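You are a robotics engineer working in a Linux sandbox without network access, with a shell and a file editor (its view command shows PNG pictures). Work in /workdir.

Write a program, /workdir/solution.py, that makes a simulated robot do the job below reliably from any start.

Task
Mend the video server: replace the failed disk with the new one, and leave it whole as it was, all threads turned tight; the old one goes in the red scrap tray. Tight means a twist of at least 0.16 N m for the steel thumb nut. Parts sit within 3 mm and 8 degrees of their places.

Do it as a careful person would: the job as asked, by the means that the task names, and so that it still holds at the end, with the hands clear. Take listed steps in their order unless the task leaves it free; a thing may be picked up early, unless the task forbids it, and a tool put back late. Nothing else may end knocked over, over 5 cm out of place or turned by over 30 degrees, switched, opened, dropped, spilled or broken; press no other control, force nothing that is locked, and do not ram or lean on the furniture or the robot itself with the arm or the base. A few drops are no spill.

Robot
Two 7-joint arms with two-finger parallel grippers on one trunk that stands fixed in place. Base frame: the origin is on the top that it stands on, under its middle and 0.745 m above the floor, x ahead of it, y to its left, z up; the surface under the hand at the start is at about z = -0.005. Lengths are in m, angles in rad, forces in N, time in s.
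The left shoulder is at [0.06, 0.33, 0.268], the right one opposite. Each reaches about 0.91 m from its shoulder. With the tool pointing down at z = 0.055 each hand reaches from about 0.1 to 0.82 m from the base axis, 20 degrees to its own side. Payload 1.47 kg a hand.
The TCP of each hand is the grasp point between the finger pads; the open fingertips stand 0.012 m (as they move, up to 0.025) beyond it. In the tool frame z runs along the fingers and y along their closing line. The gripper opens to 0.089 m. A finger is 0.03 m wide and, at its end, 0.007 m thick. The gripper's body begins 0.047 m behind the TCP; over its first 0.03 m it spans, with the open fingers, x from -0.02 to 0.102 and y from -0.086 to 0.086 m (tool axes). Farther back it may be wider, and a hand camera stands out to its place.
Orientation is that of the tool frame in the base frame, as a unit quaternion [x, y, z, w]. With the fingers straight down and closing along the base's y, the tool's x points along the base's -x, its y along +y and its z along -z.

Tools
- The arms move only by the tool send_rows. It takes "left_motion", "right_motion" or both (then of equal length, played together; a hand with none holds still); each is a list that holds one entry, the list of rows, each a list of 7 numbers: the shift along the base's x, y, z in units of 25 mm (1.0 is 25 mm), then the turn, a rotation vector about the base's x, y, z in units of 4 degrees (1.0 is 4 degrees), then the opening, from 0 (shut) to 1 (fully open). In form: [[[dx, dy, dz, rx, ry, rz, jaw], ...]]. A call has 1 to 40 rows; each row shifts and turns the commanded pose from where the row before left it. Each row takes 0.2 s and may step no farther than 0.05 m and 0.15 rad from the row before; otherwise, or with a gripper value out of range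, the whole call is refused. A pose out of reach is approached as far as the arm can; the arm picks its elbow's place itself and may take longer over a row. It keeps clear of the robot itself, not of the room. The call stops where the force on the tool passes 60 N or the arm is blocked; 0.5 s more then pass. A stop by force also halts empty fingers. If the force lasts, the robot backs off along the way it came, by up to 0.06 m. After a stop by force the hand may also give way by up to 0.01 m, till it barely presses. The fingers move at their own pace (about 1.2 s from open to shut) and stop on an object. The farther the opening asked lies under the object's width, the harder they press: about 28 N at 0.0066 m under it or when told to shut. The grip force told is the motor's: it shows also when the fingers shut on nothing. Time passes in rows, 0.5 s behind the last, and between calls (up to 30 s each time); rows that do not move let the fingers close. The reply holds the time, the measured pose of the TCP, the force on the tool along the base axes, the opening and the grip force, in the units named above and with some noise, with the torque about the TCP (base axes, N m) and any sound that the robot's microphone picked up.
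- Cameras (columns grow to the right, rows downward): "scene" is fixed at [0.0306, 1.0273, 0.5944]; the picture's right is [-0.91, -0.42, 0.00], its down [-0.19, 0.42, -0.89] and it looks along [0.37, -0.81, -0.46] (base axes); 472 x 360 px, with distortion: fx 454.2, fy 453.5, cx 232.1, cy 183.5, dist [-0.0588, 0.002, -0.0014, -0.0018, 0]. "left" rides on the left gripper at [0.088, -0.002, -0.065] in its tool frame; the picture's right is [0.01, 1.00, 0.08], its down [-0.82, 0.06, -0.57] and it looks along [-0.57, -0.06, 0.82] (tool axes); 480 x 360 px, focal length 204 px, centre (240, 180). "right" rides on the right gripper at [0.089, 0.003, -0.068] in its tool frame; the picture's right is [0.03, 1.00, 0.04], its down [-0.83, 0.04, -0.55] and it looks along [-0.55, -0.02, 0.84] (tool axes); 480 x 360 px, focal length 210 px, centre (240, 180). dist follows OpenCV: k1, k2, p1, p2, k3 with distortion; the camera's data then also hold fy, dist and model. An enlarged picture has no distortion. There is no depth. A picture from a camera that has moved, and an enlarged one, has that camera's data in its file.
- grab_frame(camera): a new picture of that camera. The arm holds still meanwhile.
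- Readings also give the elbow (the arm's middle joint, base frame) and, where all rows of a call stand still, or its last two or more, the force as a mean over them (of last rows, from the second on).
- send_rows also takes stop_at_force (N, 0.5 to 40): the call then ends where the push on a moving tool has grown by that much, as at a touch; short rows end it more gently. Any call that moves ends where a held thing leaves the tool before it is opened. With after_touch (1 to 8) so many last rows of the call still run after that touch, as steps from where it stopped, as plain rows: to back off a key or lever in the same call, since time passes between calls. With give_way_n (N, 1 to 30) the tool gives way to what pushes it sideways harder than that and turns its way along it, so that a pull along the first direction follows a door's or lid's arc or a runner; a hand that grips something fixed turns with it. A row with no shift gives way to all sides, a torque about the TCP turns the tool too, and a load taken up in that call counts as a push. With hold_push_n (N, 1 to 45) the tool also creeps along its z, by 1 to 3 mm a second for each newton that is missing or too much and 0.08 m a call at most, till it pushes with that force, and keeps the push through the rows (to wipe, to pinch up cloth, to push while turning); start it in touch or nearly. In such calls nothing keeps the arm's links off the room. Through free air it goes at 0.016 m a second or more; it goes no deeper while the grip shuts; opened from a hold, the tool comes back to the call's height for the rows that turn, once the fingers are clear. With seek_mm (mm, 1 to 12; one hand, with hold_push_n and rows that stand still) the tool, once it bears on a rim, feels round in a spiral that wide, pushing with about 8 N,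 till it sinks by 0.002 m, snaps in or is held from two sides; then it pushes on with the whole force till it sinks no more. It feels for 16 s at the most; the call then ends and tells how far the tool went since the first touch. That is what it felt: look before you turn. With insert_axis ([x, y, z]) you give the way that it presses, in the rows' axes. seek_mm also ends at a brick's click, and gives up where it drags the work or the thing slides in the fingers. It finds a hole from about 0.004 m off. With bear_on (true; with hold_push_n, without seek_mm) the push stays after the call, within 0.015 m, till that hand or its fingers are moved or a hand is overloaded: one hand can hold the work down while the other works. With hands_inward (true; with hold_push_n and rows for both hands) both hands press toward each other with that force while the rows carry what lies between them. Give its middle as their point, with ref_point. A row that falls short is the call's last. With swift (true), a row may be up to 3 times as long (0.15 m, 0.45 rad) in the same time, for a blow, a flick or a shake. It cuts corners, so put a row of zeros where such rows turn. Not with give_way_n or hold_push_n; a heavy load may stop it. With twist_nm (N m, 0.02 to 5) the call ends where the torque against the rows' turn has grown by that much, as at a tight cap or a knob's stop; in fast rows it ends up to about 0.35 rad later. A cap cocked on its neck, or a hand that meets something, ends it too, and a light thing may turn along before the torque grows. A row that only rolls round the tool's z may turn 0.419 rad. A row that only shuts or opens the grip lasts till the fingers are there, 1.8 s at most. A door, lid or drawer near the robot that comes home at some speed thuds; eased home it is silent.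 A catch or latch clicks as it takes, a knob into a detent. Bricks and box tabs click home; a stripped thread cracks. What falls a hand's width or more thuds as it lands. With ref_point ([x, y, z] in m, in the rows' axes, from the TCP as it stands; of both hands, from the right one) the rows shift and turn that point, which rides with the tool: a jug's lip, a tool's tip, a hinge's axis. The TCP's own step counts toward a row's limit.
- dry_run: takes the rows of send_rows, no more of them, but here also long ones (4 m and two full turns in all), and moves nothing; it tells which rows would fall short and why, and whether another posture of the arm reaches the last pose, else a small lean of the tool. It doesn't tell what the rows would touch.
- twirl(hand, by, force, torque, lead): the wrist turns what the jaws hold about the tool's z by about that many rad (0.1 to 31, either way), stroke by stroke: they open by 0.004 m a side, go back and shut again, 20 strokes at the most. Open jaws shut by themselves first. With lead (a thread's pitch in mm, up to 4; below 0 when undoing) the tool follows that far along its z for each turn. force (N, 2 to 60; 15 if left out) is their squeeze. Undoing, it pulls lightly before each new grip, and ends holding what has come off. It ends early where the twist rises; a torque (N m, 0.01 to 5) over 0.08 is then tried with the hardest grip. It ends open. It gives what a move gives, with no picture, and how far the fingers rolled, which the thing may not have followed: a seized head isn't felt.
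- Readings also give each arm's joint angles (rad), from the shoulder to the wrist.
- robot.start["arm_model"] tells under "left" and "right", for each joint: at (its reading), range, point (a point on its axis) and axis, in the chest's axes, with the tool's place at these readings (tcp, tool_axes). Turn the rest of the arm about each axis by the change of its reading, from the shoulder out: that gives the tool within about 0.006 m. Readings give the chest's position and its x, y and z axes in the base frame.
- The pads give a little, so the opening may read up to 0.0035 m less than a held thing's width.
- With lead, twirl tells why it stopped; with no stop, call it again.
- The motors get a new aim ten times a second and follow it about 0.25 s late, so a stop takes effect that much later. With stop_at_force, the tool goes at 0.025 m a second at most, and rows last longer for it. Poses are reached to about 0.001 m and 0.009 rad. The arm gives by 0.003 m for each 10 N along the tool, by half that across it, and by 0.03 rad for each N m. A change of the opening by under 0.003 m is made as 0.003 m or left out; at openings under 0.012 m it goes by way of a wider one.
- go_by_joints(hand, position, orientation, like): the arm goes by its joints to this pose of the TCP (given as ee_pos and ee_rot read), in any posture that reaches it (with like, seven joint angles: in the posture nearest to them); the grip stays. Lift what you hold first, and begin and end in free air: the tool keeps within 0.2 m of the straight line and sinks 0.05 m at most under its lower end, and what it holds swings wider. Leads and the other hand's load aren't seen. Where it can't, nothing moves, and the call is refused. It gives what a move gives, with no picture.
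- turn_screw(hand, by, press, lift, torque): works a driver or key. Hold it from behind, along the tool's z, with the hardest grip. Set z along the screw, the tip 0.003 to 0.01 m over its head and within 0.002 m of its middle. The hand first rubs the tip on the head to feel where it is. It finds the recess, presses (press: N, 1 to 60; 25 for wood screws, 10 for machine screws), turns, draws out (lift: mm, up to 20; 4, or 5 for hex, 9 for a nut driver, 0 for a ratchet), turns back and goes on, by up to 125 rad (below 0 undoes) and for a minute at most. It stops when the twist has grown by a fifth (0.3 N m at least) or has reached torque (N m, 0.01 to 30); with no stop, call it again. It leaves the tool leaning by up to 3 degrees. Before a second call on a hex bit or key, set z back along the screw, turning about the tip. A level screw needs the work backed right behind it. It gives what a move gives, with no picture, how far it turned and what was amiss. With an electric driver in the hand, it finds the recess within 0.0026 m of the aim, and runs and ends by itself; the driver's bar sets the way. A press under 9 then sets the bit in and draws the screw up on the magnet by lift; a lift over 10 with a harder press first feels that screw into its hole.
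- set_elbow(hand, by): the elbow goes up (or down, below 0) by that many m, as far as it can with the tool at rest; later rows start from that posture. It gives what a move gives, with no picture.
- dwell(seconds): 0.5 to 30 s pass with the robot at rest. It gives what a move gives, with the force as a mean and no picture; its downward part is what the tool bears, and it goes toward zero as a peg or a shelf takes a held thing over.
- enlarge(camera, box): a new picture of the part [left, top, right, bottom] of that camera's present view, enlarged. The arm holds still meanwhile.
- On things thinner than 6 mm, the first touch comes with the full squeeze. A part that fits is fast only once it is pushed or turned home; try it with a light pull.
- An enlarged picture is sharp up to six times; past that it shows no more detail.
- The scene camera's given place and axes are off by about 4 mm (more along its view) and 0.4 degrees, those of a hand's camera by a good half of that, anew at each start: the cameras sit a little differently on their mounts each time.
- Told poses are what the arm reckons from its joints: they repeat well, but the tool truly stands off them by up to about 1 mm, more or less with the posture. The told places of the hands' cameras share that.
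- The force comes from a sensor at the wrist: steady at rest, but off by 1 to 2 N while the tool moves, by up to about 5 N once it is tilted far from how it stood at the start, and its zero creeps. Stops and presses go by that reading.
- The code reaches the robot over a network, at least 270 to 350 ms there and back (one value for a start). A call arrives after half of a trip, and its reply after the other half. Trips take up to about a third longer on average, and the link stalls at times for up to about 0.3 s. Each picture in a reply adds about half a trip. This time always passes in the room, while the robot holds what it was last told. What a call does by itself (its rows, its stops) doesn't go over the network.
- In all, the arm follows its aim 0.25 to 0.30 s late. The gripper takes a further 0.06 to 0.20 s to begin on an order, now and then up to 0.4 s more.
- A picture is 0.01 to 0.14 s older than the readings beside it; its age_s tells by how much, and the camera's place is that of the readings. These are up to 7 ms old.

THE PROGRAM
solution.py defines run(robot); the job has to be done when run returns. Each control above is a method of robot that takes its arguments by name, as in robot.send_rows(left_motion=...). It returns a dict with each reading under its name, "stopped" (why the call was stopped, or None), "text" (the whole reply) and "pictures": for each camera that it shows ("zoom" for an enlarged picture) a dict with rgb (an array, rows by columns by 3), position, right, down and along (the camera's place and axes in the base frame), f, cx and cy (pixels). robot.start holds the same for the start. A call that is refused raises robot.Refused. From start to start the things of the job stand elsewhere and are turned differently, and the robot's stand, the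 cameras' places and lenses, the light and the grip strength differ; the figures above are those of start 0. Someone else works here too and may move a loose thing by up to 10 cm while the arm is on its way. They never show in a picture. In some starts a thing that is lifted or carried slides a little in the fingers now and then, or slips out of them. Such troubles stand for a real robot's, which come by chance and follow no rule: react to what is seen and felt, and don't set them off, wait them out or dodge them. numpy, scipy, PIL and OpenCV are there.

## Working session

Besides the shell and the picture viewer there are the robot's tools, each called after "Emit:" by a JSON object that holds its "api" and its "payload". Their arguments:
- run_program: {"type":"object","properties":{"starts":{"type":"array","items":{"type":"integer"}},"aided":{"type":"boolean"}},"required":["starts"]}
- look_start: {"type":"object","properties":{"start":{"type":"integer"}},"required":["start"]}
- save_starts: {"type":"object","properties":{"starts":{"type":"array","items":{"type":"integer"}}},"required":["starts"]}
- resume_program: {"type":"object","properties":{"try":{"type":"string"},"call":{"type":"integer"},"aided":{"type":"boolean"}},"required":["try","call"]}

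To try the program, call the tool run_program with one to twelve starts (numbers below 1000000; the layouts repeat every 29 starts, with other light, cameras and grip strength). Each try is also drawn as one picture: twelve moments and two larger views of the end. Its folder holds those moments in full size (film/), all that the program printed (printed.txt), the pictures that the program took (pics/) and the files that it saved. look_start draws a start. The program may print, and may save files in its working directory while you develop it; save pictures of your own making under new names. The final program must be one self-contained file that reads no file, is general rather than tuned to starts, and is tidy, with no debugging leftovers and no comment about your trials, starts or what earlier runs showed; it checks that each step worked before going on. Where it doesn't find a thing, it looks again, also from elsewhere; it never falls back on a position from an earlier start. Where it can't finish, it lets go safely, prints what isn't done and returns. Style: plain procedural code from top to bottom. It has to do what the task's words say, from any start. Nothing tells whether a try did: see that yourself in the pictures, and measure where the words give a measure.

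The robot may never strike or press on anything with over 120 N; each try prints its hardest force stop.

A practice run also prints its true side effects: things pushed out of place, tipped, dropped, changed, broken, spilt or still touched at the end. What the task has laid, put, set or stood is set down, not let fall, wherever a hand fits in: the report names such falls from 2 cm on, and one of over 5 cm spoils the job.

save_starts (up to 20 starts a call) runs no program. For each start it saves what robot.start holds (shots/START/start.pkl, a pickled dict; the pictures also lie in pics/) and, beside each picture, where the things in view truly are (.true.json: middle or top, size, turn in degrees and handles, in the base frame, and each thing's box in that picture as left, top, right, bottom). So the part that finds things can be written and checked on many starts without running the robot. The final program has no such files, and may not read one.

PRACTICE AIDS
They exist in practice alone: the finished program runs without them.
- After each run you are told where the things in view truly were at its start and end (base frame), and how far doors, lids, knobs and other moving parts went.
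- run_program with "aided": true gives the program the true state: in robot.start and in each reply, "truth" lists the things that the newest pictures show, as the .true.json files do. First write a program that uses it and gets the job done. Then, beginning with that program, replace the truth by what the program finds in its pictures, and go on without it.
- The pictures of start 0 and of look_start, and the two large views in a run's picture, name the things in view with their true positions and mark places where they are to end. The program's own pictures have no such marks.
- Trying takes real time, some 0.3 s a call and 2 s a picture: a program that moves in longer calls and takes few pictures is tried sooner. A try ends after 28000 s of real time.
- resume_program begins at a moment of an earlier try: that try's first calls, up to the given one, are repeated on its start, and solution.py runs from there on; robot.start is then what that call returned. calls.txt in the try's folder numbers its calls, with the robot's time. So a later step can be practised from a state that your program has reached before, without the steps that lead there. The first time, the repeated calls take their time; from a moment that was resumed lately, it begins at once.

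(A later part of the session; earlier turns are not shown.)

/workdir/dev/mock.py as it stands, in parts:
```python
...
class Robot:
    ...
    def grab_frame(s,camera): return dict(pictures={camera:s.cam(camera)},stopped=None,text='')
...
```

Emit:
{"api": "run_program", "payload": {"starts": [2001,2002,2003,2004,2005,2006,2007,2025,2026,2027,2028,2029]}}

```text
start 2001: the program ran to its end; ended at 892 s after 308 calls; force stops 0; side effects: none; picture: runs/036_start2001/film.png
truly, at the start (base frame, m): server lid middle [0.355, 0.097, 0.202], turned -73.0 degrees; new disk middle [0.359, -0.093, 0.089], turned -85.0 degrees; steel thumb nut middle [0.328, 0.187, 0.201], turned -73.0 degrees; steel thumb nut middle [0.382, 0.007, 0.201], turned -73.0 degrees; red scrap tray top [0.373, -0.237, 0.009], turned 96.0 degrees; video server middle [0.355, 0.097, 0.104], turned -73.0 degrees; red scrap tray middle [0.373, -0.237, 0.021], turned 96.0 degrees
truly, at the end (base frame, m): server lid middle [0.355, 0.097, 0.202], turned -74.0 degrees; steel thumb nut middle [0.329, 0.187, 0.201], turned -4.0 degrees; steel thumb nut middle [0.382, 0.007, 0.201], turned -14.0 degrees; failed disk middle [0.371, -0.237, 0.093], turned -85.0 degrees; red scrap tray top [0.373, -0.237, 0.009], turned 96.0 degrees; red scrap tray middle [0.373, -0.237, 0.021], turned 96.0 degrees; server leaflet middle [0.603, 0.474, 0.127], turned -84.0 degrees; teal t-shirt middle [0.583, -0.488, 0.04], its own corners (two of the hem, then the upper outer ends) [[0.594, -0.617, 0.001], [0.559, -0.479, 0.0], [0.718, -0.575, 0.0], [0.529, -0.57, 0.0]], the middle of its top edge [0.601, -0.353, 0.004], 13% lying open; grey tote middle [0.603, -0.486, 0.043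], turned 6.0 degrees
The server is mended.

start 2002: the program ran to its end; ended at 1145 s after 418 calls; force stops 0; side effects: none; picture: runs/036_start2002/film.png
truly, at the start (base frame, m): server lid middle [0.377, 0.136, 0.202], turned -98.0 degrees; new disk middle [0.352, -0.056, 0.09], turned 85.0 degrees; steel thumb nut middle [0.391, 0.229, 0.201], turned -98.0 degrees; steel thumb nut middle [0.364, 0.043, 0.201], turned -98.0 degrees; red scrap tray top [0.34, -0.2, 0.009], turned 88.0 degrees; terminal block middle [0.468, 0.326, 0.748], turned -95.0 degrees; relay middle [0.425, -0.087, 0.749], turned -95.0 degrees; terminal block middle [0.471, 0.363, 0.748], turned -95.0 degrees; brass thumb nut middle [0.419, -0.157, 0.743], turned -95.0 degrees; video server middle [0.377, 0.136, 0.105], turned -98.0 degrees; steel power box middle [0.552, 0.119, 0.773], turned -95.0 degrees; green kitting board middle [0.552, 0.119, 0.735], turned -95.0 degrees; terminal block middle [0.474, 0.4, 0.748], turned -95.0 degrees; terminal block middle [0.477, 0.437, 0.748], turned -95.0 degrees; red scrap tray middle [0.34, -0.2, 0.022], turned 88.0 degrees; terminal block middle [0.48, 0.474, 0.748], turned -95.0 degrees
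truly, at the end (base frame, m): server lid middle [0.376, 0.136, 0.21], turned -97.0 degrees; steel thumb nut middle [0.408, 0.331, 0.013], turned -28.0 degrees; steel thumb nut middle [0.364, 0.044, 0.202], turned 84.0 degrees; failed disk middle [0.34, -0.201, 0.094], turned -92.0 degrees; red scrap tray top [0.34, -0.2, 0.009], turned 88.0 degrees; red scrap tray middle [0.34, -0.2, 0.022], turned 88.0 degrees; teal t-shirt middle [0.502, -0.485, 0.04], its own corners (two of the hem, then the upper outer ends) [[0.491, -0.613, 0.001], [0.48, -0.471, 0.0], [0.62, -0.594, 0.0], [0.436, -0.555, 0.0]], the middle of its top edge [0.545, -0.355, 0.004], 13% lying open; grey tote middle [0.523, -0.486, 0.039], turned -5.0 degrees; video server middle [0.377, 0.137, 0.105], turned -99.0 degrees; terminal block middle [0.48, 0.474, 0.748], turned -95.0 degrees; terminal block middle [0.477, 0.437, 0.748], turned -95.0 degrees; terminal block middle [0.483, 0.51, 0.748], turned -95.0 degrees; server leaflet middle [0.693, 0.445, 0.128], turned -94.0 degrees; terminal block middle [0.474, 0.4, 0.748], turned -95.0 degrees
scrapping the failed disk: the failed disk slipped out of the fingers
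putting on the lid: the lid slipped out of the fingers
screwing on the left nut: the server was not found
screwing on the left nut: the server was not found
screwing on the left nut: the server was not found
screwing on the left nut: the server was not found
screwing on the left nut: the server was not found
screwing on the left nut: the server was not found
screwing on the left nut: the server was not found
screwing on the left nut: the server was not found
Not done: screwing on the left nut

start 2003: the program ran to its end; ended at 899 s after 352 calls; force stops 0; side effects: none; picture: runs/036_start2003/film.png
truly, at the start (base frame, m): server lid middle [0.325, 0.114, 0.203], turned -86.0 degrees; new disk middle [0.32, -0.104, 0.091], turned 90.0 degrees; steel thumb nut middle [0.319, 0.208, 0.202], turned -86.0 degrees; steel thumb nut middle [0.331, 0.02, 0.202], turned -86.0 degrees; red scrap tray top [0.309, -0.252, 0.01], turned 90.0 degrees; video server middle [0.325, 0.114, 0.106], turned -86.0 degrees; red scrap tray middle [0.309, -0.252, 0.023], turned 90.0 degrees; grey kitting board middle [0.32, 0.086, 0.021], turned -90.0 degrees
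truly, at the end (base frame, m): server lid middle [0.325, 0.114, 0.203], turned -86.0 degrees; steel thumb nut middle [0.366, 0.31, 0.014], turned -1.0 degrees; steel thumb nut middle [0.218, 0.29, 0.014], turned 17.0 degrees; failed disk middle [0.306, -0.255, 0.094], turned -90.0 degrees; red scrap tray top [0.309, -0.252, 0.01], turned 90.0 degrees; red scrap tray middle [0.309, -0.252, 0.023], turned 90.0 degrees; server leaflet middle [0.611, 0.449, 0.129], turned -89.0 degrees; teal t-shirt middle [0.506, -0.518, 0.041], its own corners (two of the hem, then the upper outer ends) [[0.505, -0.647, 0.002], [0.483, -0.507, 0.001], [0.633, -0.617, 0.001], [0.445, -0.594, 0.001]], the middle of its top edge [0.537, -0.386, 0.004], 13% lying open; grey tote middle [0.526, -0.518, 0.039], turned 0.0 degrees; video server middle [0.325, 0.114, 0.106], turned -86.0 degrees
screwing on the right nut: the fingers did not close on the right nut
screwing on the right nut: the fingers did not close on the right nut
screwing on the right nut: the fingers did not close on the right nut
screwing on the right nut: the fingers did not close on the right nut
screwing on the right nut: the fingers did not close on the right nut
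screwing on the right nut: the fingers did not close on the right nut
screwing on the right nut: the fingers did not close on the right nut
screwing on the right nut: the fingers did not close on the right nut
Not done: screwing on the right nut, screwing on the left nut

start 2004: the program ran to its end; ended at 958 s after 338 calls; force stops 0; side effects: none; picture: runs/036_start2004/film.png
truly, at the start (base frame, m): server lid middle [0.335, 0.076, 0.204], turned -83.0 degrees; new disk middle [0.346, -0.143, 0.092], turned 93.0 degrees; steel thumb nut middle [0.323, 0.169, 0.203], turned -83.0 degrees; steel thumb nut middle [0.347, -0.017, 0.203], turned -83.0 degrees; red scrap tray top [0.361, -0.269, 0.012], turned 95.0 degrees; video server middle [0.335, 0.076, 0.107], turned -83.0 degrees; relay middle [0.422, -0.164, 0.751], turned -87.0 degrees; brass thumb nut middle [0.425, -0.234, 0.745], turned -87.0 degrees; terminal block middle [0.412, 0.251, 0.75], turned -87.0 degrees; green kitting board middle [0.522, 0.056, 0.737], turned -87.0 degrees; terminal block middle [0.41, 0.288, 0.75], turned -87.0 degrees; steel power box middle [0.522, 0.056, 0.775], turned -87.0 degrees; terminal block middle [0.409, 0.325, 0.75], turned -87.0 degrees; red scrap tray middle [0.361, -0.269, 0.026], turned 95.0 degrees; terminal block middle [0.407, 0.362, 0.75], turned -87.0 degrees; grey kitting board middle [0.337, 0.047, 0.022], turned -87.0 degrees
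truly, at the end (base frame, m): server lid middle [0.335, 0.077, 0.204], turned -83.0 degrees; steel thumb nut middle [0.323, 0.169, 0.203], turned -8.0 degrees; steel thumb nut middle [0.347, -0.017, 0.203], turned -38.0 degrees; failed disk middle [0.361, -0.27, 0.096], turned -85.0 degrees; red scrap tray top [0.361, -0.269, 0.012], turned 95.0 degrees; red scrap tray middle [0.361, -0.269, 0.026], turned 95.0 degrees; server leaflet middle [0.614, 0.39, 0.13], turned -87.0 degrees; teal t-shirt middle [0.55, -0.549, 0.042], its own corners (two of the hem, then the upper outer ends) [[0.555, -0.678, 0.003], [0.526, -0.539, 0.003], [0.681, -0.642, 0.003], [0.492, -0.628, 0.003]], the middle of its top edge [0.575, -0.415, 0.006], 13% lying open; terminal block middle [0.403, 0.435, 0.75], turned -87.0 degrees; terminal block middle [0.405, 0.399, 0.75], turned -87.0 degrees; brass thumb nut middle [0.425, -0.234, 0.745], turned -87.0 degrees; terminal block middle [0.407, 0.362, 0.75], turned -87.0 degrees
screwing on the right nut: the right nut slid in the fingers
The server is mended.

start 2005: the program ran to its end; ended at 1095 s after 595 calls; force stops 1, the hardest at 67 N; side effects: none; picture: runs/036_start2005/film.png
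truly, at the start (base frame, m): server lid middle [0.346, 0.146, 0.205], turned -78.0 degrees; new disk middle [0.348, -0.03, 0.093], turned 94.0 degrees; steel thumb nut middle [0.327, 0.238, 0.204], turned -78.0 degrees; steel thumb nut middle [0.365, 0.054, 0.204], turned -78.0 degrees; red scrap tray top [0.364, -0.17, 0.012], turned 97.0 degrees; red scrap tray middle [0.364, -0.17, 0.025], turned 97.0 degrees; teal t-shirt middle [0.56, -0.432, 0.043], its own corners (two of the hem, then the upper outer ends) [[0.568, -0.561, 0.004], [0.536, -0.422, 0.004], [0.693, -0.523, 0.003], [0.504, -0.512, 0.003]], the middle of its top edge [0.583, -0.298, 0.007], 13% lying open; video server middle [0.346, 0.146, 0.108], turned -78.0 degrees; grey tote middle [0.581, -0.431, 0.044], turned 4.0 degrees
truly, at the end (base frame, m): server lid middle [0.346, 0.147, 0.205], turned -78.0 degrees; steel thumb nut middle [0.377, 0.342, 0.016], turned 8.0 degrees; steel thumb nut middle [0.364, 0.076, 0.208], turned -49.0 degrees; failed disk middle [0.363, -0.171, 0.096], turned -84.0 degrees; red scrap tray top [0.364, -0.17, 0.012], turned 97.0 degrees; red scrap tray middle [0.364, -0.17, 0.025], turned 97.0 degrees; server leaflet middle [0.604, 0.478, 0.131], turned -84.0 degrees; teal t-shirt middle [0.56, -0.432, 0.043], its own corners (two of the hem, then the upper outer ends) [[0.568, -0.561, 0.004], [0.536, -0.422, 0.004], [0.693, -0.523, 0.003], [0.504, -0.512, 0.003]], the middle of its top edge [0.583, -0.298, 0.007], 13% lying open; video server middle [0.346, 0.146, 0.108], turned -78.0 degrees; grey tote middle [0.581, -0.431, 0.044], turned 4.0 degrees
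screwing on the right nut: the right nut did not stay on its stud
screwing on the right nut: the left hand did not get where it was sent
screwing on the right nut: the right nut was not found within reach
screwing on the right nut: the right nut was not found within reach
screwing on the right nut: the left hand did not get where it was sent
screwing on the right nut: the left hand did not get where it was sent
screwing on the right nut: the left hand did not get where it was sent
screwing on the right nut: the left hand did not get where it was sent
Not done: screwing on the right nut, screwing on the left nut

start 2006: the program ran to its end; ended at 1283 s after 645 calls; force stops 0; side effects: none; picture: runs/036_start2006/film.png
truly, at the start (base frame, m): server lid middle [0.39, 0.124, 0.197], turned -94.0 degrees; new disk middle [0.388, -0.044, 0.085], turned 94.0 degrees; steel thumb nut middle [0.396, 0.218, 0.196], turned -94.0 degrees; steel thumb nut middle [0.384, 0.03, 0.196], turned -94.0 degrees; red scrap tray top [0.398, -0.162, 0.004], turned 91.0 degrees; video server middle [0.39, 0.124, 0.1], turned -94.0 degrees; grey kitting board middle [0.375, 0.146, 0.015], turned -86.0 degrees; red scrap tray middle [0.398, -0.162, 0.017], turned 91.0 degrees
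truly, at the end (base frame, m): server lid middle [0.391, 0.124, 0.197], turned -93.0 degrees; steel thumb nut middle [0.401, 0.242, 0.008], turned -3.0 degrees; steel thumb nut middle [0.384, 0.03, 0.196], turned -17.0 degrees; failed disk middle [0.398, -0.161, 0.089], turned -90.0 degrees; red scrap tray top [0.398, -0.162, 0.004], turned 91.0 degrees; red scrap tray middle [0.398, -0.162, 0.017], turned 91.0 degrees; server leaflet middle [0.643, 0.506, 0.123], turned -89.0 degrees; teal t-shirt middle [0.599, -0.446, 0.035], its own corners (two of the hem, then the upper outer ends) [[0.607, -0.575, -0.004], [0.576, -0.436, -0.004], [0.732, -0.537, -0.004], [0.544, -0.526, -0.005]], the middle of its top edge [0.622, -0.312, -0.001], 13% lying open; video server middle [0.39, 0.124, 0.1], turned -94.0 degrees; grey tote middle [0.62, -0.444, 0.038], turned 4.0 degrees
screwing on the left nut: the left nut slipped out of the fingers
screwing on the left nut: the left nut was not found within reach
screwing on the left nut: the left nut was not found within reach
screwing on the left nut: the left nut was not found within reach
screwing on the left nut: the left nut was not found within reach
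screwing on the left nut: the left nut was not found within reach
screwing on the left nut: the left nut was not found within reach
screwing on the left nut: the left nut was not found within reach
Not done: screwing on the left nut

start 2007: the program ran to its end; ended at 882 s after 310 calls; force stops 0; side effects: none; picture: runs/036_start2007/film.png
truly, at the start (base frame, m): server lid middle [0.361, 0.06, 0.202], turned -96.0 degrees; new disk middle [0.347, -0.102, 0.09], turned 87.0 degrees; steel thumb nut middle [0.37, 0.153, 0.201], turned -96.0 degrees; steel thumb nut middle [0.352, -0.034, 0.201], turned -96.0 degrees; red scrap tray top [0.346, -0.246, 0.009], turned 92.0 degrees; video server middle [0.361, 0.06, 0.105], turned -96.0 degrees; green kitting board middle [0.541, 0.079, 0.735], turned -93.0 degrees; brass thumb nut middle [0.417, -0.201, 0.743], turned -93.0 degrees; red scrap tray middle [0.346, -0.246, 0.022], turned 92.0 degrees; grey kitting board middle [0.356, 0.088, 0.02], turned -93.0 degrees
truly, at the end (base frame, m): server lid middle [0.362, 0.059, 0.202], turned -96.0 degrees; steel thumb nut middle [0.371, 0.153, 0.201], turned -28.0 degrees; steel thumb nut middle [0.353, -0.034, 0.201], turned -22.0 degrees; failed disk middle [0.343, -0.247, 0.093], turned -88.0 degrees; red scrap tray top [0.346, -0.246, 0.009], turned 92.0 degrees; red scrap tray middle [0.346, -0.246, 0.022], turned 92.0 degrees; teal t-shirt middle [0.511, -0.526, 0.04], its own corners (two of the hem, then the upper outer ends) [[0.504, -0.655, 0.001], [0.488, -0.513, 0.001], [0.632, -0.631, 0.001], [0.446, -0.599, 0.0]], the middle of its top edge [0.549, -0.395, 0.004], 13% lying open; grey tote middle [0.531, -0.527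, 0.043], turned -3.0 degrees; server leaflet middle [0.671, 0.384, 0.128], turned -92.0 degrees; brass thumb nut middle [0.417, -0.201, 0.743], turned -93.0 degrees
The server is mended.

start 2025: the program ran to its end; ended at 884 s after 300 calls; force stops 0; side effects: none; picture: runs/036_start2025/film.png
truly, at the start (base frame, m): server lid middle [0.34, 0.123, 0.203], turned -87.0 degrees; new disk middle [0.327, -0.071, 0.091], turned 89.0 degrees; steel thumb nut middle [0.335, 0.217, 0.202], turned -87.0 degrees; steel thumb nut middle [0.344, 0.029, 0.202], turned -87.0 degrees; red scrap tray top [0.323, -0.206, 0.01], turned 93.0 degrees; video server middle [0.34, 0.123, 0.106], turned -87.0 degrees; green kitting board middle [0.517, 0.114, 0.736], turned -91.0 degrees; red scrap tray middle [0.323, -0.206, 0.022], turned 93.0 degrees
truly, at the end (base frame, m): server lid middle [0.34, 0.124, 0.203], turned -87.0 degrees; steel thumb nut middle [0.335, 0.217, 0.202], turned -19.0 degrees; steel thumb nut middle [0.344, 0.029, 0.202], turned -15.0 degrees; failed disk middle [0.324, -0.206, 0.094], turned -87.0 degrees; red scrap tray top [0.323, -0.206, 0.01], turned 93.0 degrees; red scrap tray middle [0.323, -0.206, 0.022], turned 93.0 degrees; teal t-shirt middle [0.501, -0.491, 0.041], its own corners (two of the hem, then the upper outer ends) [[0.497, -0.62, 0.001], [0.479, -0.479, 0.001], [0.625, -0.593, 0.001], [0.438, -0.565, 0.001]], the middle of its top edge [0.536, -0.359, 0.004], 13% lying open; server leaflet middle [0.621, 0.416, 0.129], turned -90.0 degrees; grey tote middle [0.522, -0.491, 0.038], turned -1.0 degrees; video server middle [0.34, 0.123, 0.105], turned -87.0 degrees
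The server is mended.

start 2026: the program ran to its end; ended at 1018 s after 318 calls; force stops 0; side effects: none; picture: runs/036_start2026/film.png
truly, at the start (base frame, m): server lid middle [0.367, 0.072, 0.207], turned -94.0 degrees; new disk middle [0.349, -0.097, 0.094], turned 85.0 degrees; steel thumb nut middle [0.374, 0.166, 0.206], turned -94.0 degrees; steel thumb nut middle [0.361, -0.021, 0.206], turned -94.0 degrees; red scrap tray top [0.337, -0.242, 0.014], turned 85.0 degrees; green kitting board middle [0.549, 0.077, 0.739], turned -95.0 degrees; video server middle [0.367, 0.072, 0.109], turned -94.0 degrees; terminal block middle [0.471, 0.358, 0.752], turned -95.0 degrees; terminal block middle [0.474, 0.395, 0.752], turned -95.0 degrees; terminal block middle [0.477, 0.432, 0.752], turned -95.0 degrees
truly, at the end (base frame, m): server lid middle [0.368, 0.073, 0.207], turned -94.0 degrees; steel thumb nut middle [0.374, 0.166, 0.206], turned -24.0 degrees; steel thumb nut middle [0.361, -0.021, 0.206], turned -26.0 degrees; failed disk middle [0.336, -0.243, 0.098], turned -94.0 degrees; red scrap tray top [0.337, -0.242, 0.014], turned 85.0 degrees; red scrap tray middle [0.337, -0.242, 0.026], turned 85.0 degrees; teal t-shirt middle [0.499, -0.526, 0.044], its own corners (two of the hem, then the upper outer ends) [[0.488, -0.654, 0.005], [0.477, -0.513, 0.005], [0.617, -0.635, 0.005], [0.432, -0.597, 0.005]], the middle of its top edge [0.541, -0.397, 0.008], 13% lying open; grey tote middle [0.52, -0.527, 0.043], turned -5.0 degrees; terminal block middle [0.48, 0.469, 0.752], turned -95.0 degrees; terminal block middle [0.477, 0.432, 0.752], turned -95.0 degrees
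taking off the lid: the lid slipped out of the fingers
The server is mended.

start 2027: the program ran to its end; ended at 951 s after 333 calls; force stops 0; side effects: none; picture: runs/036_start2027/film.png
truly, at the start (base frame, m): server lid middle [0.376, 0.094, 0.205], turned -94.0 degrees; new disk middle [0.342, -0.087, 0.092], turned 85.0 degrees; steel thumb nut middle [0.383, 0.187, 0.204], turned -94.0 degrees; steel thumb nut middle [0.37, 0.0, 0.204], turned -94.0 degrees; red scrap tray top [0.341, -0.23, 0.012], turned 87.0 degrees; video server middle [0.376, 0.094, 0.107], turned -94.0 degrees; grey kitting board middle [0.36, 0.102, 0.023], turned -95.0 degrees
truly, at the end (base frame, m): server lid middle [0.376, 0.094, 0.204], turned -95.0 degrees; steel thumb nut middle [0.383, 0.187, 0.203], turned 1.0 degrees; steel thumb nut middle [0.367, 0.0, 0.203], turned -16.0 degrees; failed disk middle [0.343, -0.23, 0.096], turned -94.0 degrees; red scrap tray top [0.341, -0.23, 0.012], turned 87.0 degrees; red scrap tray middle [0.341, -0.23, 0.025], turned 87.0 degrees; teal t-shirt middle [0.487, -0.518, 0.042], its own corners (two of the hem, then the upper outer ends) [[0.474, -0.646, 0.003], [0.465, -0.504, 0.003], [0.603, -0.628, 0.002], [0.419, -0.587, 0.002]], the middle of its top edge [0.531, -0.389, 0.006], 13% lying open; grey tote middle [0.507, -0.519, 0.039], turned -5.0 degrees; server leaflet middle [0.672, 0.405, 0.13], turned -96.0 degrees
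screwing on the left nut: the left nut slid in the fingers
The server is mended.

start 2028: the program ran to its end; ended at 885 s after 311 calls; force stops 0; side effects: none; picture: runs/036_start2028/film.png
truly, at the start (base frame, m): server lid middle [0.354, 0.067, 0.202], turned -102.0 degrees; new disk middle [0.329, -0.126, 0.089], turned 86.0 degrees; steel thumb nut middle [0.374, 0.159, 0.201], turned -102.0 degrees; steel thumb nut middle [0.333, -0.025, 0.201], turned -102.0 degrees; red scrap tray top [0.311, -0.282, 0.009], turned -91.0 degrees; video server middle [0.354, 0.067, 0.104], turned -102.0 degrees; terminal block middle [0.444, 0.257, 0.747], turned -94.0 degrees; green kitting board middle [0.528, 0.049, 0.734], turned -94.0 degrees; terminal block middle [0.447, 0.293, 0.747], turned -94.0 degrees; steel power box middle [0.528, 0.049, 0.772], turned -94.0 degrees; terminal block middle [0.449, 0.33, 0.747], turned -94.0 degrees; terminal block middle [0.452, 0.367, 0.747], turned -94.0 degrees; grey kitting board middle [0.344, 0.064, 0.02], turned -94.0 degrees
truly, at the end (base frame, m): server lid middle [0.353, 0.067, 0.202], turned -102.0 degrees; steel thumb nut middle [0.374, 0.159, 0.201], turned -30.0 degrees; steel thumb nut middle [0.333, -0.025, 0.201], turned -27.0 degrees; failed disk middle [0.312, -0.284, 0.093], turned -90.0 degrees; red scrap tray top [0.311, -0.282, 0.009], turned -91.0 degrees; red scrap tray middle [0.311, -0.282, 0.022], turned -91.0 degrees; teal t-shirt middle [0.481, -0.554, 0.04], its own corners (two of the hem, then the upper outer ends) [[0.471, -0.683, 0.001], [0.459, -0.541, 0.0], [0.6, -0.663, 0.0], [0.415, -0.625, 0.0]], the middle of its top edge [0.523, -0.425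, 0.003], 13% lying open; grey tote middle [0.502, -0.555, 0.041], turned -4.0 degrees; server leaflet middle [0.663, 0.339, 0.127], turned -95.0 degrees; terminal block middle [0.452, 0.367, 0.747], turned -94.0 degrees
The server is mended.

start 2029: the program ran to its end; ended at 925 s after 323 calls; force stops 0; side effects: none; picture: runs/036_start2029/film.png
truly, at the start (base frame, m): server lid middle [0.325, 0.097, 0.199], turned -82.0 degrees; new disk middle [0.351, -0.078, 0.087], turned 94.0 degrees; steel thumb nut middle [0.312, 0.19, 0.198], turned -82.0 degrees; steel thumb nut middle [0.337, 0.004, 0.198], turned -82.0 degrees; red scrap tray top [0.368, -0.234, 0.006], turned 93.0 degrees; video server middle [0.325, 0.097, 0.102], turned -82.0 degrees; brass thumb nut middle [0.431, -0.168, 0.74], turned -86.0 degrees; relay middle [0.427, -0.098, 0.746], turned -86.0 degrees; green kitting board middle [0.524, 0.123, 0.732], turned -86.0 degrees; steel power box middle [0.524, 0.123, 0.77], turned -86.0 degrees; red scrap tray middle [0.368, -0.234, 0.02], turned 93.0 degrees; terminal block middle [0.411, 0.317, 0.745], turned -86.0 degrees; terminal block middle [0.409, 0.354, 0.745], turned -86.0 degrees; grey kitting board middle [0.339, 0.112, 0.017], turned -86.0 degrees; terminal block middle [0.407, 0.391, 0.745], turned -86.0 degrees; terminal block middle [0.405, 0.428, 0.745], turned -86.0 degrees
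truly, at the end (base frame, m): server lid middle [0.326, 0.098, 0.199], turned -82.0 degrees; steel thumb nut middle [0.312, 0.19, 0.198], turned -8.0 degrees; steel thumb nut middle [0.338, 0.004, 0.198], turned -44.0 degrees; failed disk middle [0.368, -0.235, 0.091], turned -87.0 degrees; red scrap tray top [0.368, -0.234, 0.006], turned 93.0 degrees; red scrap tray middle [0.368, -0.234, 0.02], turned 93.0 degrees; server leaflet middle [0.604, 0.475, 0.125], turned -89.0 degrees; teal t-shirt middle [0.56, -0.481, 0.037], its own corners (two of the hem, then the upper outer ends) [[0.567, -0.61, -0.002], [0.537, -0.471, -0.003], [0.692, -0.572, -0.003], [0.504, -0.56, -0.003]], the middle of its top edge [0.584, -0.347, 0.001], 13% lying open; terminal block middle [0.4, 0.501, 0.745], turned -86.0 degrees; terminal block middle [0.402, 0.465, 0.745], turned -86.0 degrees; terminal block middle [0.405, 0.428, 0.745], turned -86.0 degrees; terminal block middle [0.407, 0.391, 0.745], turned -86.0 degrees; grey tote middle [0.581, -0.479, 0.035], turned 4.0 degrees; terminal block middle [0.409, 0.354, 0.745], turned -86.0 degrees
putting on the lid: the lid slipped out of the fingers
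The server is mended.
```

```bash
cd /workdir && md5sum solution.py && cat > dev/mont.py <<'E'
import sys,glob
from PIL import Image, ImageDraw
def mont(items,out='dev/s.png',cols=4,w=320,h=240):
    rows=(len(items)+cols-1)//cols
    M=Image.new('RGB',(cols*w,rows*h))
    for i,p in enumerate(items):
        im=Image.open(p).convert('RGB'); im.thumbnail((w,h))
        ImageDraw.Draw(im).text((3,3),p.split('_start')[1],fill=(255,255,0))
        M.paste(im,((i%cols)*w,(i//cols)*h))
    M.save(out)
if __name__=='__main__':
    items=[];cols=4
    for a in sys.argv[1:]:
        if a.startswith('c'): cols=int(a[1:])
        elif '_' in a: d='runs/'+a
        else: items+=glob.glob(f'{d}/pics/{int(a):03d}_*.png')
    mont(items,cols=cols,w=1280//cols,h=960//cols)
E
for s in 2002 2003 2005 2006; do echo "== $s"; ls runs/036_start$s/pics | grep png | sed 's/_zoom.png/z/;s/_left.png/L/;s/_right.png/R/' | tail -n +14 | head -90 | tr '\n' ' '; echo; done; ls dev
```

```text
68eba63aa5421603a0014e6719b1a8cb  solution.py
== 2002
064L 066z 068z 102L 104z 106z 138L 155z 156z 158R 160z 161z 177R 180z 181z 203R 205z 206z 208R 217z 224z 225R 246L 248z 250z 253z 260L 263z 265z 267z 275L 282L 284z 286L 287z 291z 298z 301z 302z 309z 311z 335L 337L 339L 341L 343L 345L 347L 349L 352L 354L 356L 358L 360L 362L 364L 366L 369L 371L 373L 375L 377L 379L 381L 383L 386L 388L 390L 392L 394L 396L 398L 400L 402L 405L 407L 409L 411L 413L 415L 417L 419L 421L 424L 426L 428L 430L 432L 434L 436L 
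== 2003
063L 065z 067z 099L 101z 103z 131L 148z 149z 152R 154R 156z 157z 182R 184z 185z 187R 196z 203z 204R 226z 229z 231z 233z 242L 249L 251z 253L 254z 258z 261L 262z 266z 275L 277z 279L 280z 284z 293L 295z 297L 298z 302z 311L 313z 315L 316z 320z 329L 331z 333L 334z 338z 347L 350z 352L 353z 357z 366L 368z 370L 371z 374z 384z 386z 388L 389z 392z 
== 2005
066z 068z 071z 102z 104z 106z 136z 153R 154z 156R 158R 160R 161z 183R 185R 186z 188R 197z 204z 205R 228z 230z 232z 234z 242L 246L 254z 256z 258L 259z 262z 270z 273z 274z 281z 283z 285z 287L 288z 289z 291z 292z 293z 294z 295z 296z 297z 298z 299z 300z 301z 302z 303z 304z 305z 306z 307z 312z 314z 317L 318z 319z 320z 321z 322z 323z 324z 325z 326z 327z 328z 329z 330z 331z 332z 333z 334z 335z 340L 341z 342z 345z 349L 350z 351z 354z 357L 358z 359z 360z 
== 2006
064z 066z 068z 103z 105z 107z 137z 153R 155z 157R 159R 161R 162z 185R 187R 188z 191R 200z 207z 208R 231z 233z 235z 237z 245L 252z 255z 257L 258z 261z 269z 272z 273z 280z 282z 307z 309z 311L 312z 316z 323z 328z 330z 332L 333z 334z 335z 336z 337z 338z 339z 340z 341z 342z 343z 344z 347L 348z 349z 350z 351z 352z 353z 354z 355z 356z 357z 358z 359z 360z 361z 362z 363z 364z 369L 370z 375L 376z 377z 378z 379z 380z 382z 383z 384z 385z 386z 387z 388z 390L 
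aided1.py
base.py
build.sh
d.py
e.py
f.sh
l.sh
lint.py
m.py
mock.py
mont.py
n.py
n2.py
n3.py
n4.py
n5.py
ov.py
ov_left0.png
ov_left1.png
ov_left2.png
ov_right0.png
ov_right1.png
ov_right2.png
ov_scene0.png
ov_scene1.png
ov_scene2.png
s.png
sheet.py
shelf.py
sl.sh
t1.py
t2.py
tail.py
u.py
v.py
w.py
x1.py
x2.py
x3.py
x4.py
x5.py
x6.py
x7.py
xs.py
y.py
```

View /workdir/runs/036_start2002/film.png

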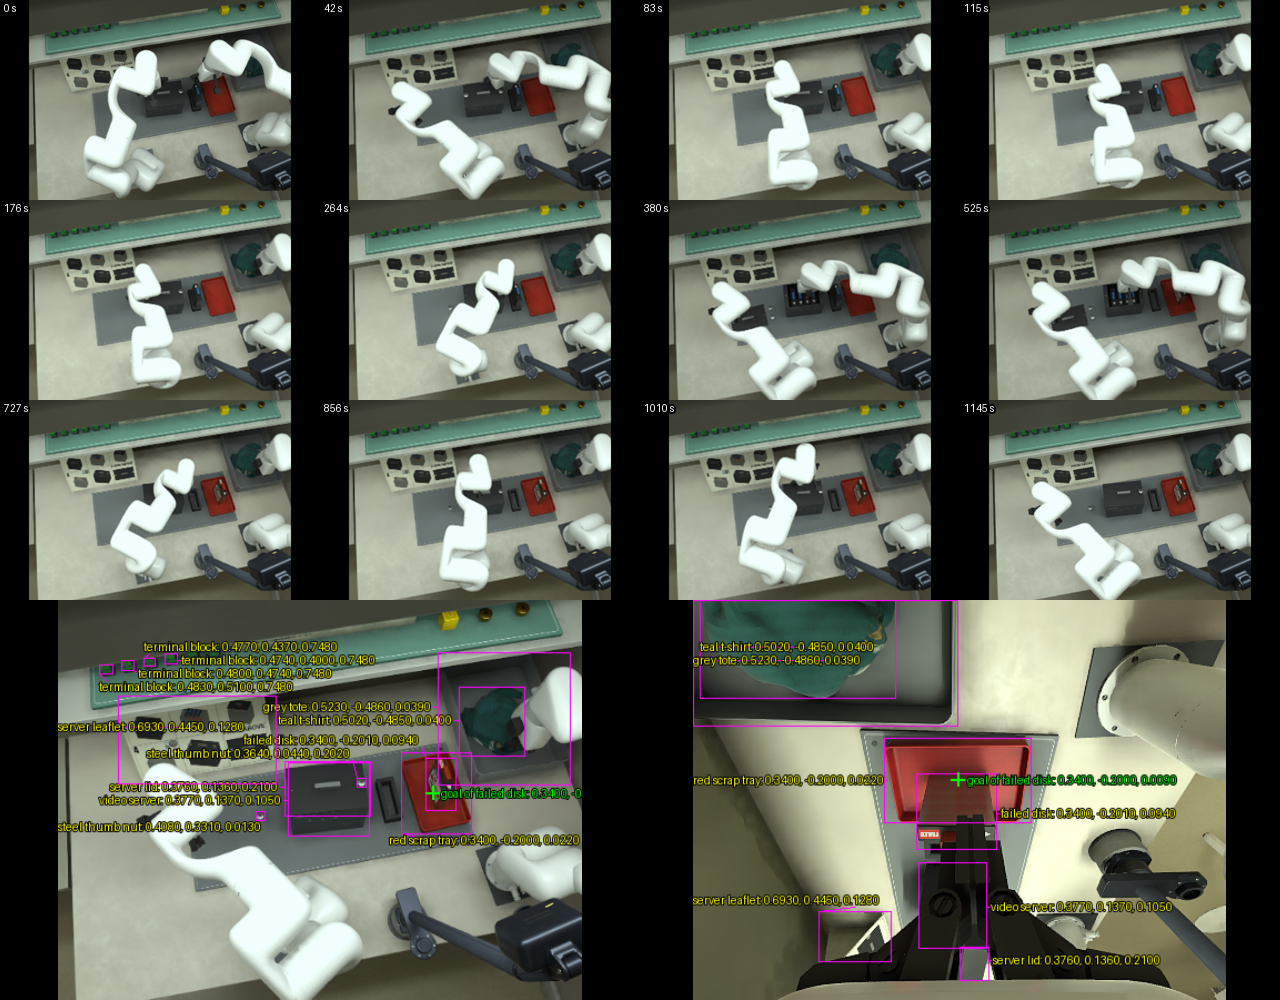

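```bash
cd /workdir && python3 dev/mont.py 036_start2002 253 260 263 265 267 275 282 284 301 309 311 335 && sed -n 195,275p runs/036_start2002/calls.txt | awk '{printf "%s:%s:%.1f ", $1, substr($4,1,1), $2-p; p=$2}'
```

```text
195:s:520.2 196:s:1.9 197:s:1.3 198:s:1.5 199:s:1.5 200:s:3.6 201:s:1.2 202:s:1.2 203:s:1.1 204:s:7.5 205:s:5.7 206:g:0.4 207:s:2.0 208:e:0.3 209:s:2.9 210:e:0.4 211:s:3.9 212:e:0.4 213:s:1.9 214:s:11.1 215:s:1.7 216:s:2.9 217:s:2.8 218:s:2.7 219:g:0.4 220:s:2.0 221:e:0.4 222:s:2.3 223:e:0.4 224:s:3.9 225:e:0.4 226:s:1.9 227:s:11.1 228:s:1.7 229:s:2.9 230:s:2.7 231:s:3.7 232:g:0.5 233:s:1.6 234:s:3.2 235:s:1.1 236:s:1.9 237:s:1.3 238:s:5.6 239:g:0.4 240:s:2.9 241:e:0.4 242:s:3.3 243:g:0.4 244:e:0.7 245:s:2.5 246:s:9.9 247:e:0.4 248:s:1.6 249:s:3.7 250:s:1.1 251:s:1.1 252:s:1.9 253:s:2.1 254:e:0.4 255:s:3.1 256:s:3.5 257:e:0.4 258:e:0.6 259:s:1.6 260:s:2.4 261:s:1.1 262:s:1.9 263:s:1.3 264:s:1.4 265:e:0.4 266:s:1.5 267:e:0.4 268:s:1.7 269:s:2.5 270:s:1.7 271:s:3.1 272:s:7.3 273:s:7.3 274:s:7.3 275:s:7.2 
```

View /workdir/dev/s.png

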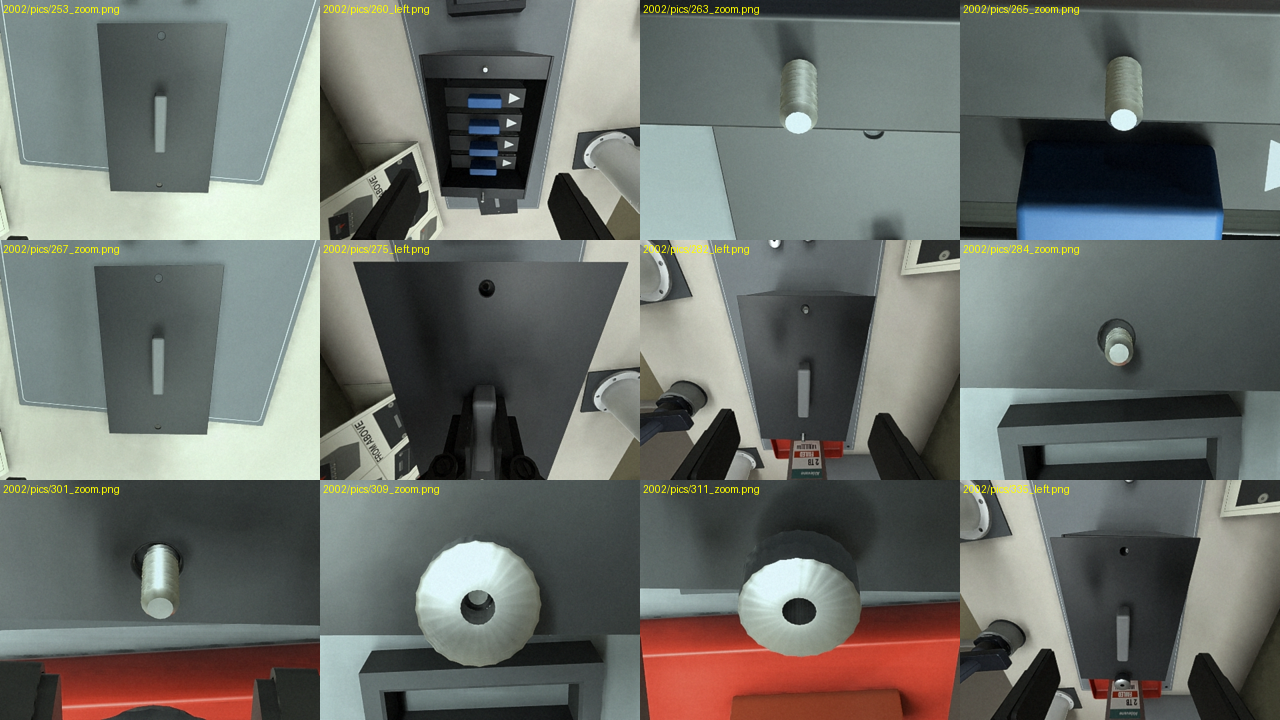

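```bash
cd /workdir && sed -n 268,296p runs/036_start2002/calls.txt | awk '{printf "%s:%s:%.1f ", $1, substr($4,1,1), $2-p; p=$2}'; echo; cat > dev/peek.py <<'E'
def run(robot):
    for line in robot.start["text"].split("\n"):
        if not line.startswith(("chest", "right", "left_el")):
            print(line)
    robot.grab_frame(camera="left")
    robot.grab_frame(camera="scene")
E
cp dev/peek.py solution.py; for d in runs/028_start20[1-4]; do grep -A1 "screw_nut_tight<" $d/log.txt | cut -c1-330; done
```

```text
268:s:683.2 269:s:2.5 270:s:1.7 271:s:3.1 272:s:7.3 273:s:7.3 274:s:7.3 275:s:7.2 276:s:7.1 277:s:6.9 278:t:12.1 279:s:1.1 280:s:1.3 281:s:1.8 282:s:1.7 283:s:3.6 284:s:1.1 285:s:1.2 286:s:1.0 287:s:6.7 288:g:0.4 289:s:7.1 290:g:0.4 291:s:8.3 292:g:0.4 293:s:7.1 294:g:0.4 295:s:3.7 296:g:0.4 
249  693 M l screw_nut_tight<put_nut_on (333.1,-26.1,217.6) (61.1,-0.1,-0.5) F(0.3,-0.2,-0.2) T0.00 w36.0 fingers rolled: 2.705|strokes: 3|stopped: the twist at the wrist rose to the torque asked for
250  694 M l move<screw_nut_tight (333.1,-26.1,217.6) (61.1,-0.1,-0.5) F(0.4,-0.3,0.0) T0.00 w36.0 
--
299  851 M l screw_nut_tight<put_nut_on (374.3,158.3,218.8) (79.0,0.0,-0.4) F(0.5,0.1,0.1) T-0.01 w36.5 fingers rolled: 2.793|strokes: 3|stopped: the twist at the wrist rose to the torque asked for
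300  852 M l move<screw_nut_tight (374.1,158.4,217.7) (79.0,0.0,-0.4) F(0.6,0.1,0.2) T-0.02 w36.5 
268  761 M l screw_nut_tight<put_nut_on (337.2,2.8,218.2) (56.5,0.2,0.5) F(-0.3,0.0,-0.6) T-0.01 w36.3 fingers rolled: 2.688|strokes: 3|stopped: the twist at the wrist rose to the torque asked for
269  762 M l move<screw_nut_tight (338.1,4.7,218.2) (56.5,0.2,0.5) F(-0.7,-0.2,-0.6) T-0.01 w36.3 
--
321  938 M l screw_nut_tight<put_nut_on (311.9,189.7,218.3) (31.7,0.2,0.3) F(-0.5,-0.2,-0.9) T-0.01 w35.6 fingers rolled: 3.56|strokes: 5|stopped: the twist at the wrist rose to the torque asked for
322  939 M l move<screw_nut_tight (311.9,189.7,218.3) (31.7,0.2,0.3) F(-0.4,-0.1,-0.9) T-0.01 w35.6 
257  707 M l screw_nut_tight<put_nut_on (379.8,7.4,219.3) (65.4,1.0,-0.2) F(-0.1,0.1,0.6) T0.00 w35.6 fingers rolled: 2.688|strokes: 3|stopped: the twist at the wrist rose to the torque asked for
258  708 M l move<screw_nut_tight (379.8,7.6,218.2) (65.4,1.0,-0.2) F(-0.1,0.2,0.8) T0.00 w35.6 
--
310  919 M l screw_nut_tight<put_nut_on (327.8,188.8,218.7) (-52.9,0.5,-0.5) F(-0.4,0.0,1.1) T0.01 w36.4 fingers rolled: 13.614|strokes: 8|stopped: the twist at the wrist rose to the torque asked for
311  920 M l move<screw_nut_tight (328.2,187.8,217.5) (-52.9,0.6,-0.6) F(-0.4,0.0,0.9) T0.00 w36.4 
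253  691 M l screw_nut_tight<put_nut_on (364.0,43.9,217.7) (14.3,0.0,0.0) F(-0.1,-0.1,0.1) T0.01 w35.5 fingers rolled: 3.281|strokes: 3|stopped: the twist at the wrist rose to the torque asked for
254  692 M l move<screw_nut_tight (364.0,43.9,217.7) (14.3,0.0,0.0) F(0.0,0.0,0.0) T0.01 w35.5 
--
330  952 M l screw_nut_tight<put_nut_on (392.8,232.4,219.4) (237.1,0.7,0.1) F(0.1,0.0,-0.1) T0.00 w35.5 fingers rolled: 9.355|strokes: 8|stopped: the twist at the wrist rose to the torque asked for
331  954 M l move<screw_nut_tight (391.3,229.0,217.9) (237.0,0.7,0.1) F(0.0,0.0,0.1) T0.00 w35.5 
```

Emit:
{"api": "resume_program", "payload": {"try": "036_start2002", "call": 278}}

```text
start 2002: the program ran to its end; ended at 747 s after 2 calls; force stops 0; side effects: the hand isn't clear of nvr nut1; picture: runs/037_start2002/film.png
truly, at the start (base frame, m): server lid middle [0.377, 0.136, 0.202], turned -98.0 degrees; new disk middle [0.352, -0.056, 0.09], turned 85.0 degrees; steel thumb nut middle [0.391, 0.229, 0.201], turned -98.0 degrees; steel thumb nut middle [0.364, 0.043, 0.201], turned -98.0 degrees; red scrap tray top [0.34, -0.2, 0.009], turned 88.0 degrees; terminal block middle [0.468, 0.326, 0.748], turned -95.0 degrees; relay middle [0.425, -0.087, 0.749], turned -95.0 degrees; terminal block middle [0.471, 0.363, 0.748], turned -95.0 degrees; brass thumb nut middle [0.419, -0.157, 0.743], turned -95.0 degrees; video server middle [0.377, 0.136, 0.105], turned -98.0 degrees; steel power box middle [0.552, 0.119, 0.773], turned -95.0 degrees; green kitting board middle [0.552, 0.119, 0.735], turned -95.0 degrees; terminal block middle [0.474, 0.4, 0.748], turned -95.0 degrees; terminal block middle [0.477, 0.437, 0.748], turned -95.0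 degrees; red scrap tray middle [0.34, -0.2, 0.022], turned 88.0 degrees; terminal block middle [0.48, 0.474, 0.748], turned -95.0 degrees
truly, at the end (base frame, m): server lid middle [0.376, 0.136, 0.21], turned -97.0 degrees; steel thumb nut middle [0.364, 0.044, 0.203], turned 84.0 degrees; failed disk middle [0.34, -0.201, 0.094], turned -92.0 degrees; red scrap tray top [0.34, -0.2, 0.009], turned 88.0 degrees; video server middle [0.377, 0.137, 0.105], turned -99.0 degrees; grey kitting board middle [0.367, 0.134, 0.02], turned -95.0 degrees; red scrap tray middle [0.34, -0.2, 0.022], turned 88.0 degrees; teal t-shirt middle [0.502, -0.485, 0.04], its own corners (two of the hem, then the upper outer ends) [[0.491, -0.613, 0.001], [0.48, -0.471, 0.0], [0.62, -0.594, 0.0], [0.436, -0.555, 0.0]], the middle of its top edge [0.545, -0.355, 0.004], 13% lying open; grey tote middle [0.523, -0.486, 0.039], turned -5.0 degrees
time_s: 745.7
left_ee_pos: [0.3644, 0.0444, 0.2249]
left_ee_rot: [-0.301, 0.953, -0.001, -0.002]
left_wrist_force: [-0.2, -0.1, 0.2]
left_mean force: [-0.15, -0.03, 0.26]
left_ft_torque: [0.01, -0.03, -0.01]
left_grip_width: 0.0357
left_grip_force: 0.1
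left_joint angles: [0.625, -0.166, 0.122, 2.229, 0.026, 1.079, -1.798]
fingers rolled: 0.017
strokes: 2
stopped: the twist at the wrist rose to the torque asked for
```

```bash
cd /workdir; python3 dev/mont.py 036_start2005 270 273 274 281 283 285 287 312 314 340 341 345 036_start2006 323 328 332 369 && sed -n 222,275p runs/036_start2005/calls.txt | awk '{printf "%s:%s:%.1f ", $1, substr($4,1,1), $2-p; p=$2}'
```

```text
222:s:586.5 223:s:1.1 224:s:1.7 225:s:2.0 226:e:0.4 227:s:3.1 228:s:3.6 229:e:0.3 230:e:0.5 231:s:1.7 232:s:2.1 233:s:1.1 234:s:1.5 235:s:1.3 236:s:1.2 237:e:0.4 238:s:2.1 239:e:0.3 240:s:2.3 241:e:0.3 242:s:7.5 243:g:0.4 244:e:0.6 245:e:0.7 246:e:0.8 247:e:0.7 248:e:0.7 249:e:0.8 250:e:0.7 251:e:0.7 252:e:0.7 253:e:0.7 254:e:0.7 255:e:0.8 256:e:0.7 257:e:0.7 258:e:0.7 259:e:0.7 260:e:0.7 261:e:0.8 262:e:0.7 263:s:3.3 264:s:1.2 265:s:1.1 266:s:5.9 267:e:0.3 268:s:2.9 269:e:0.4 270:s:8.2 271:g:0.4 272:e:0.6 273:e:0.7 274:e:0.7 275:e:0.7 
```

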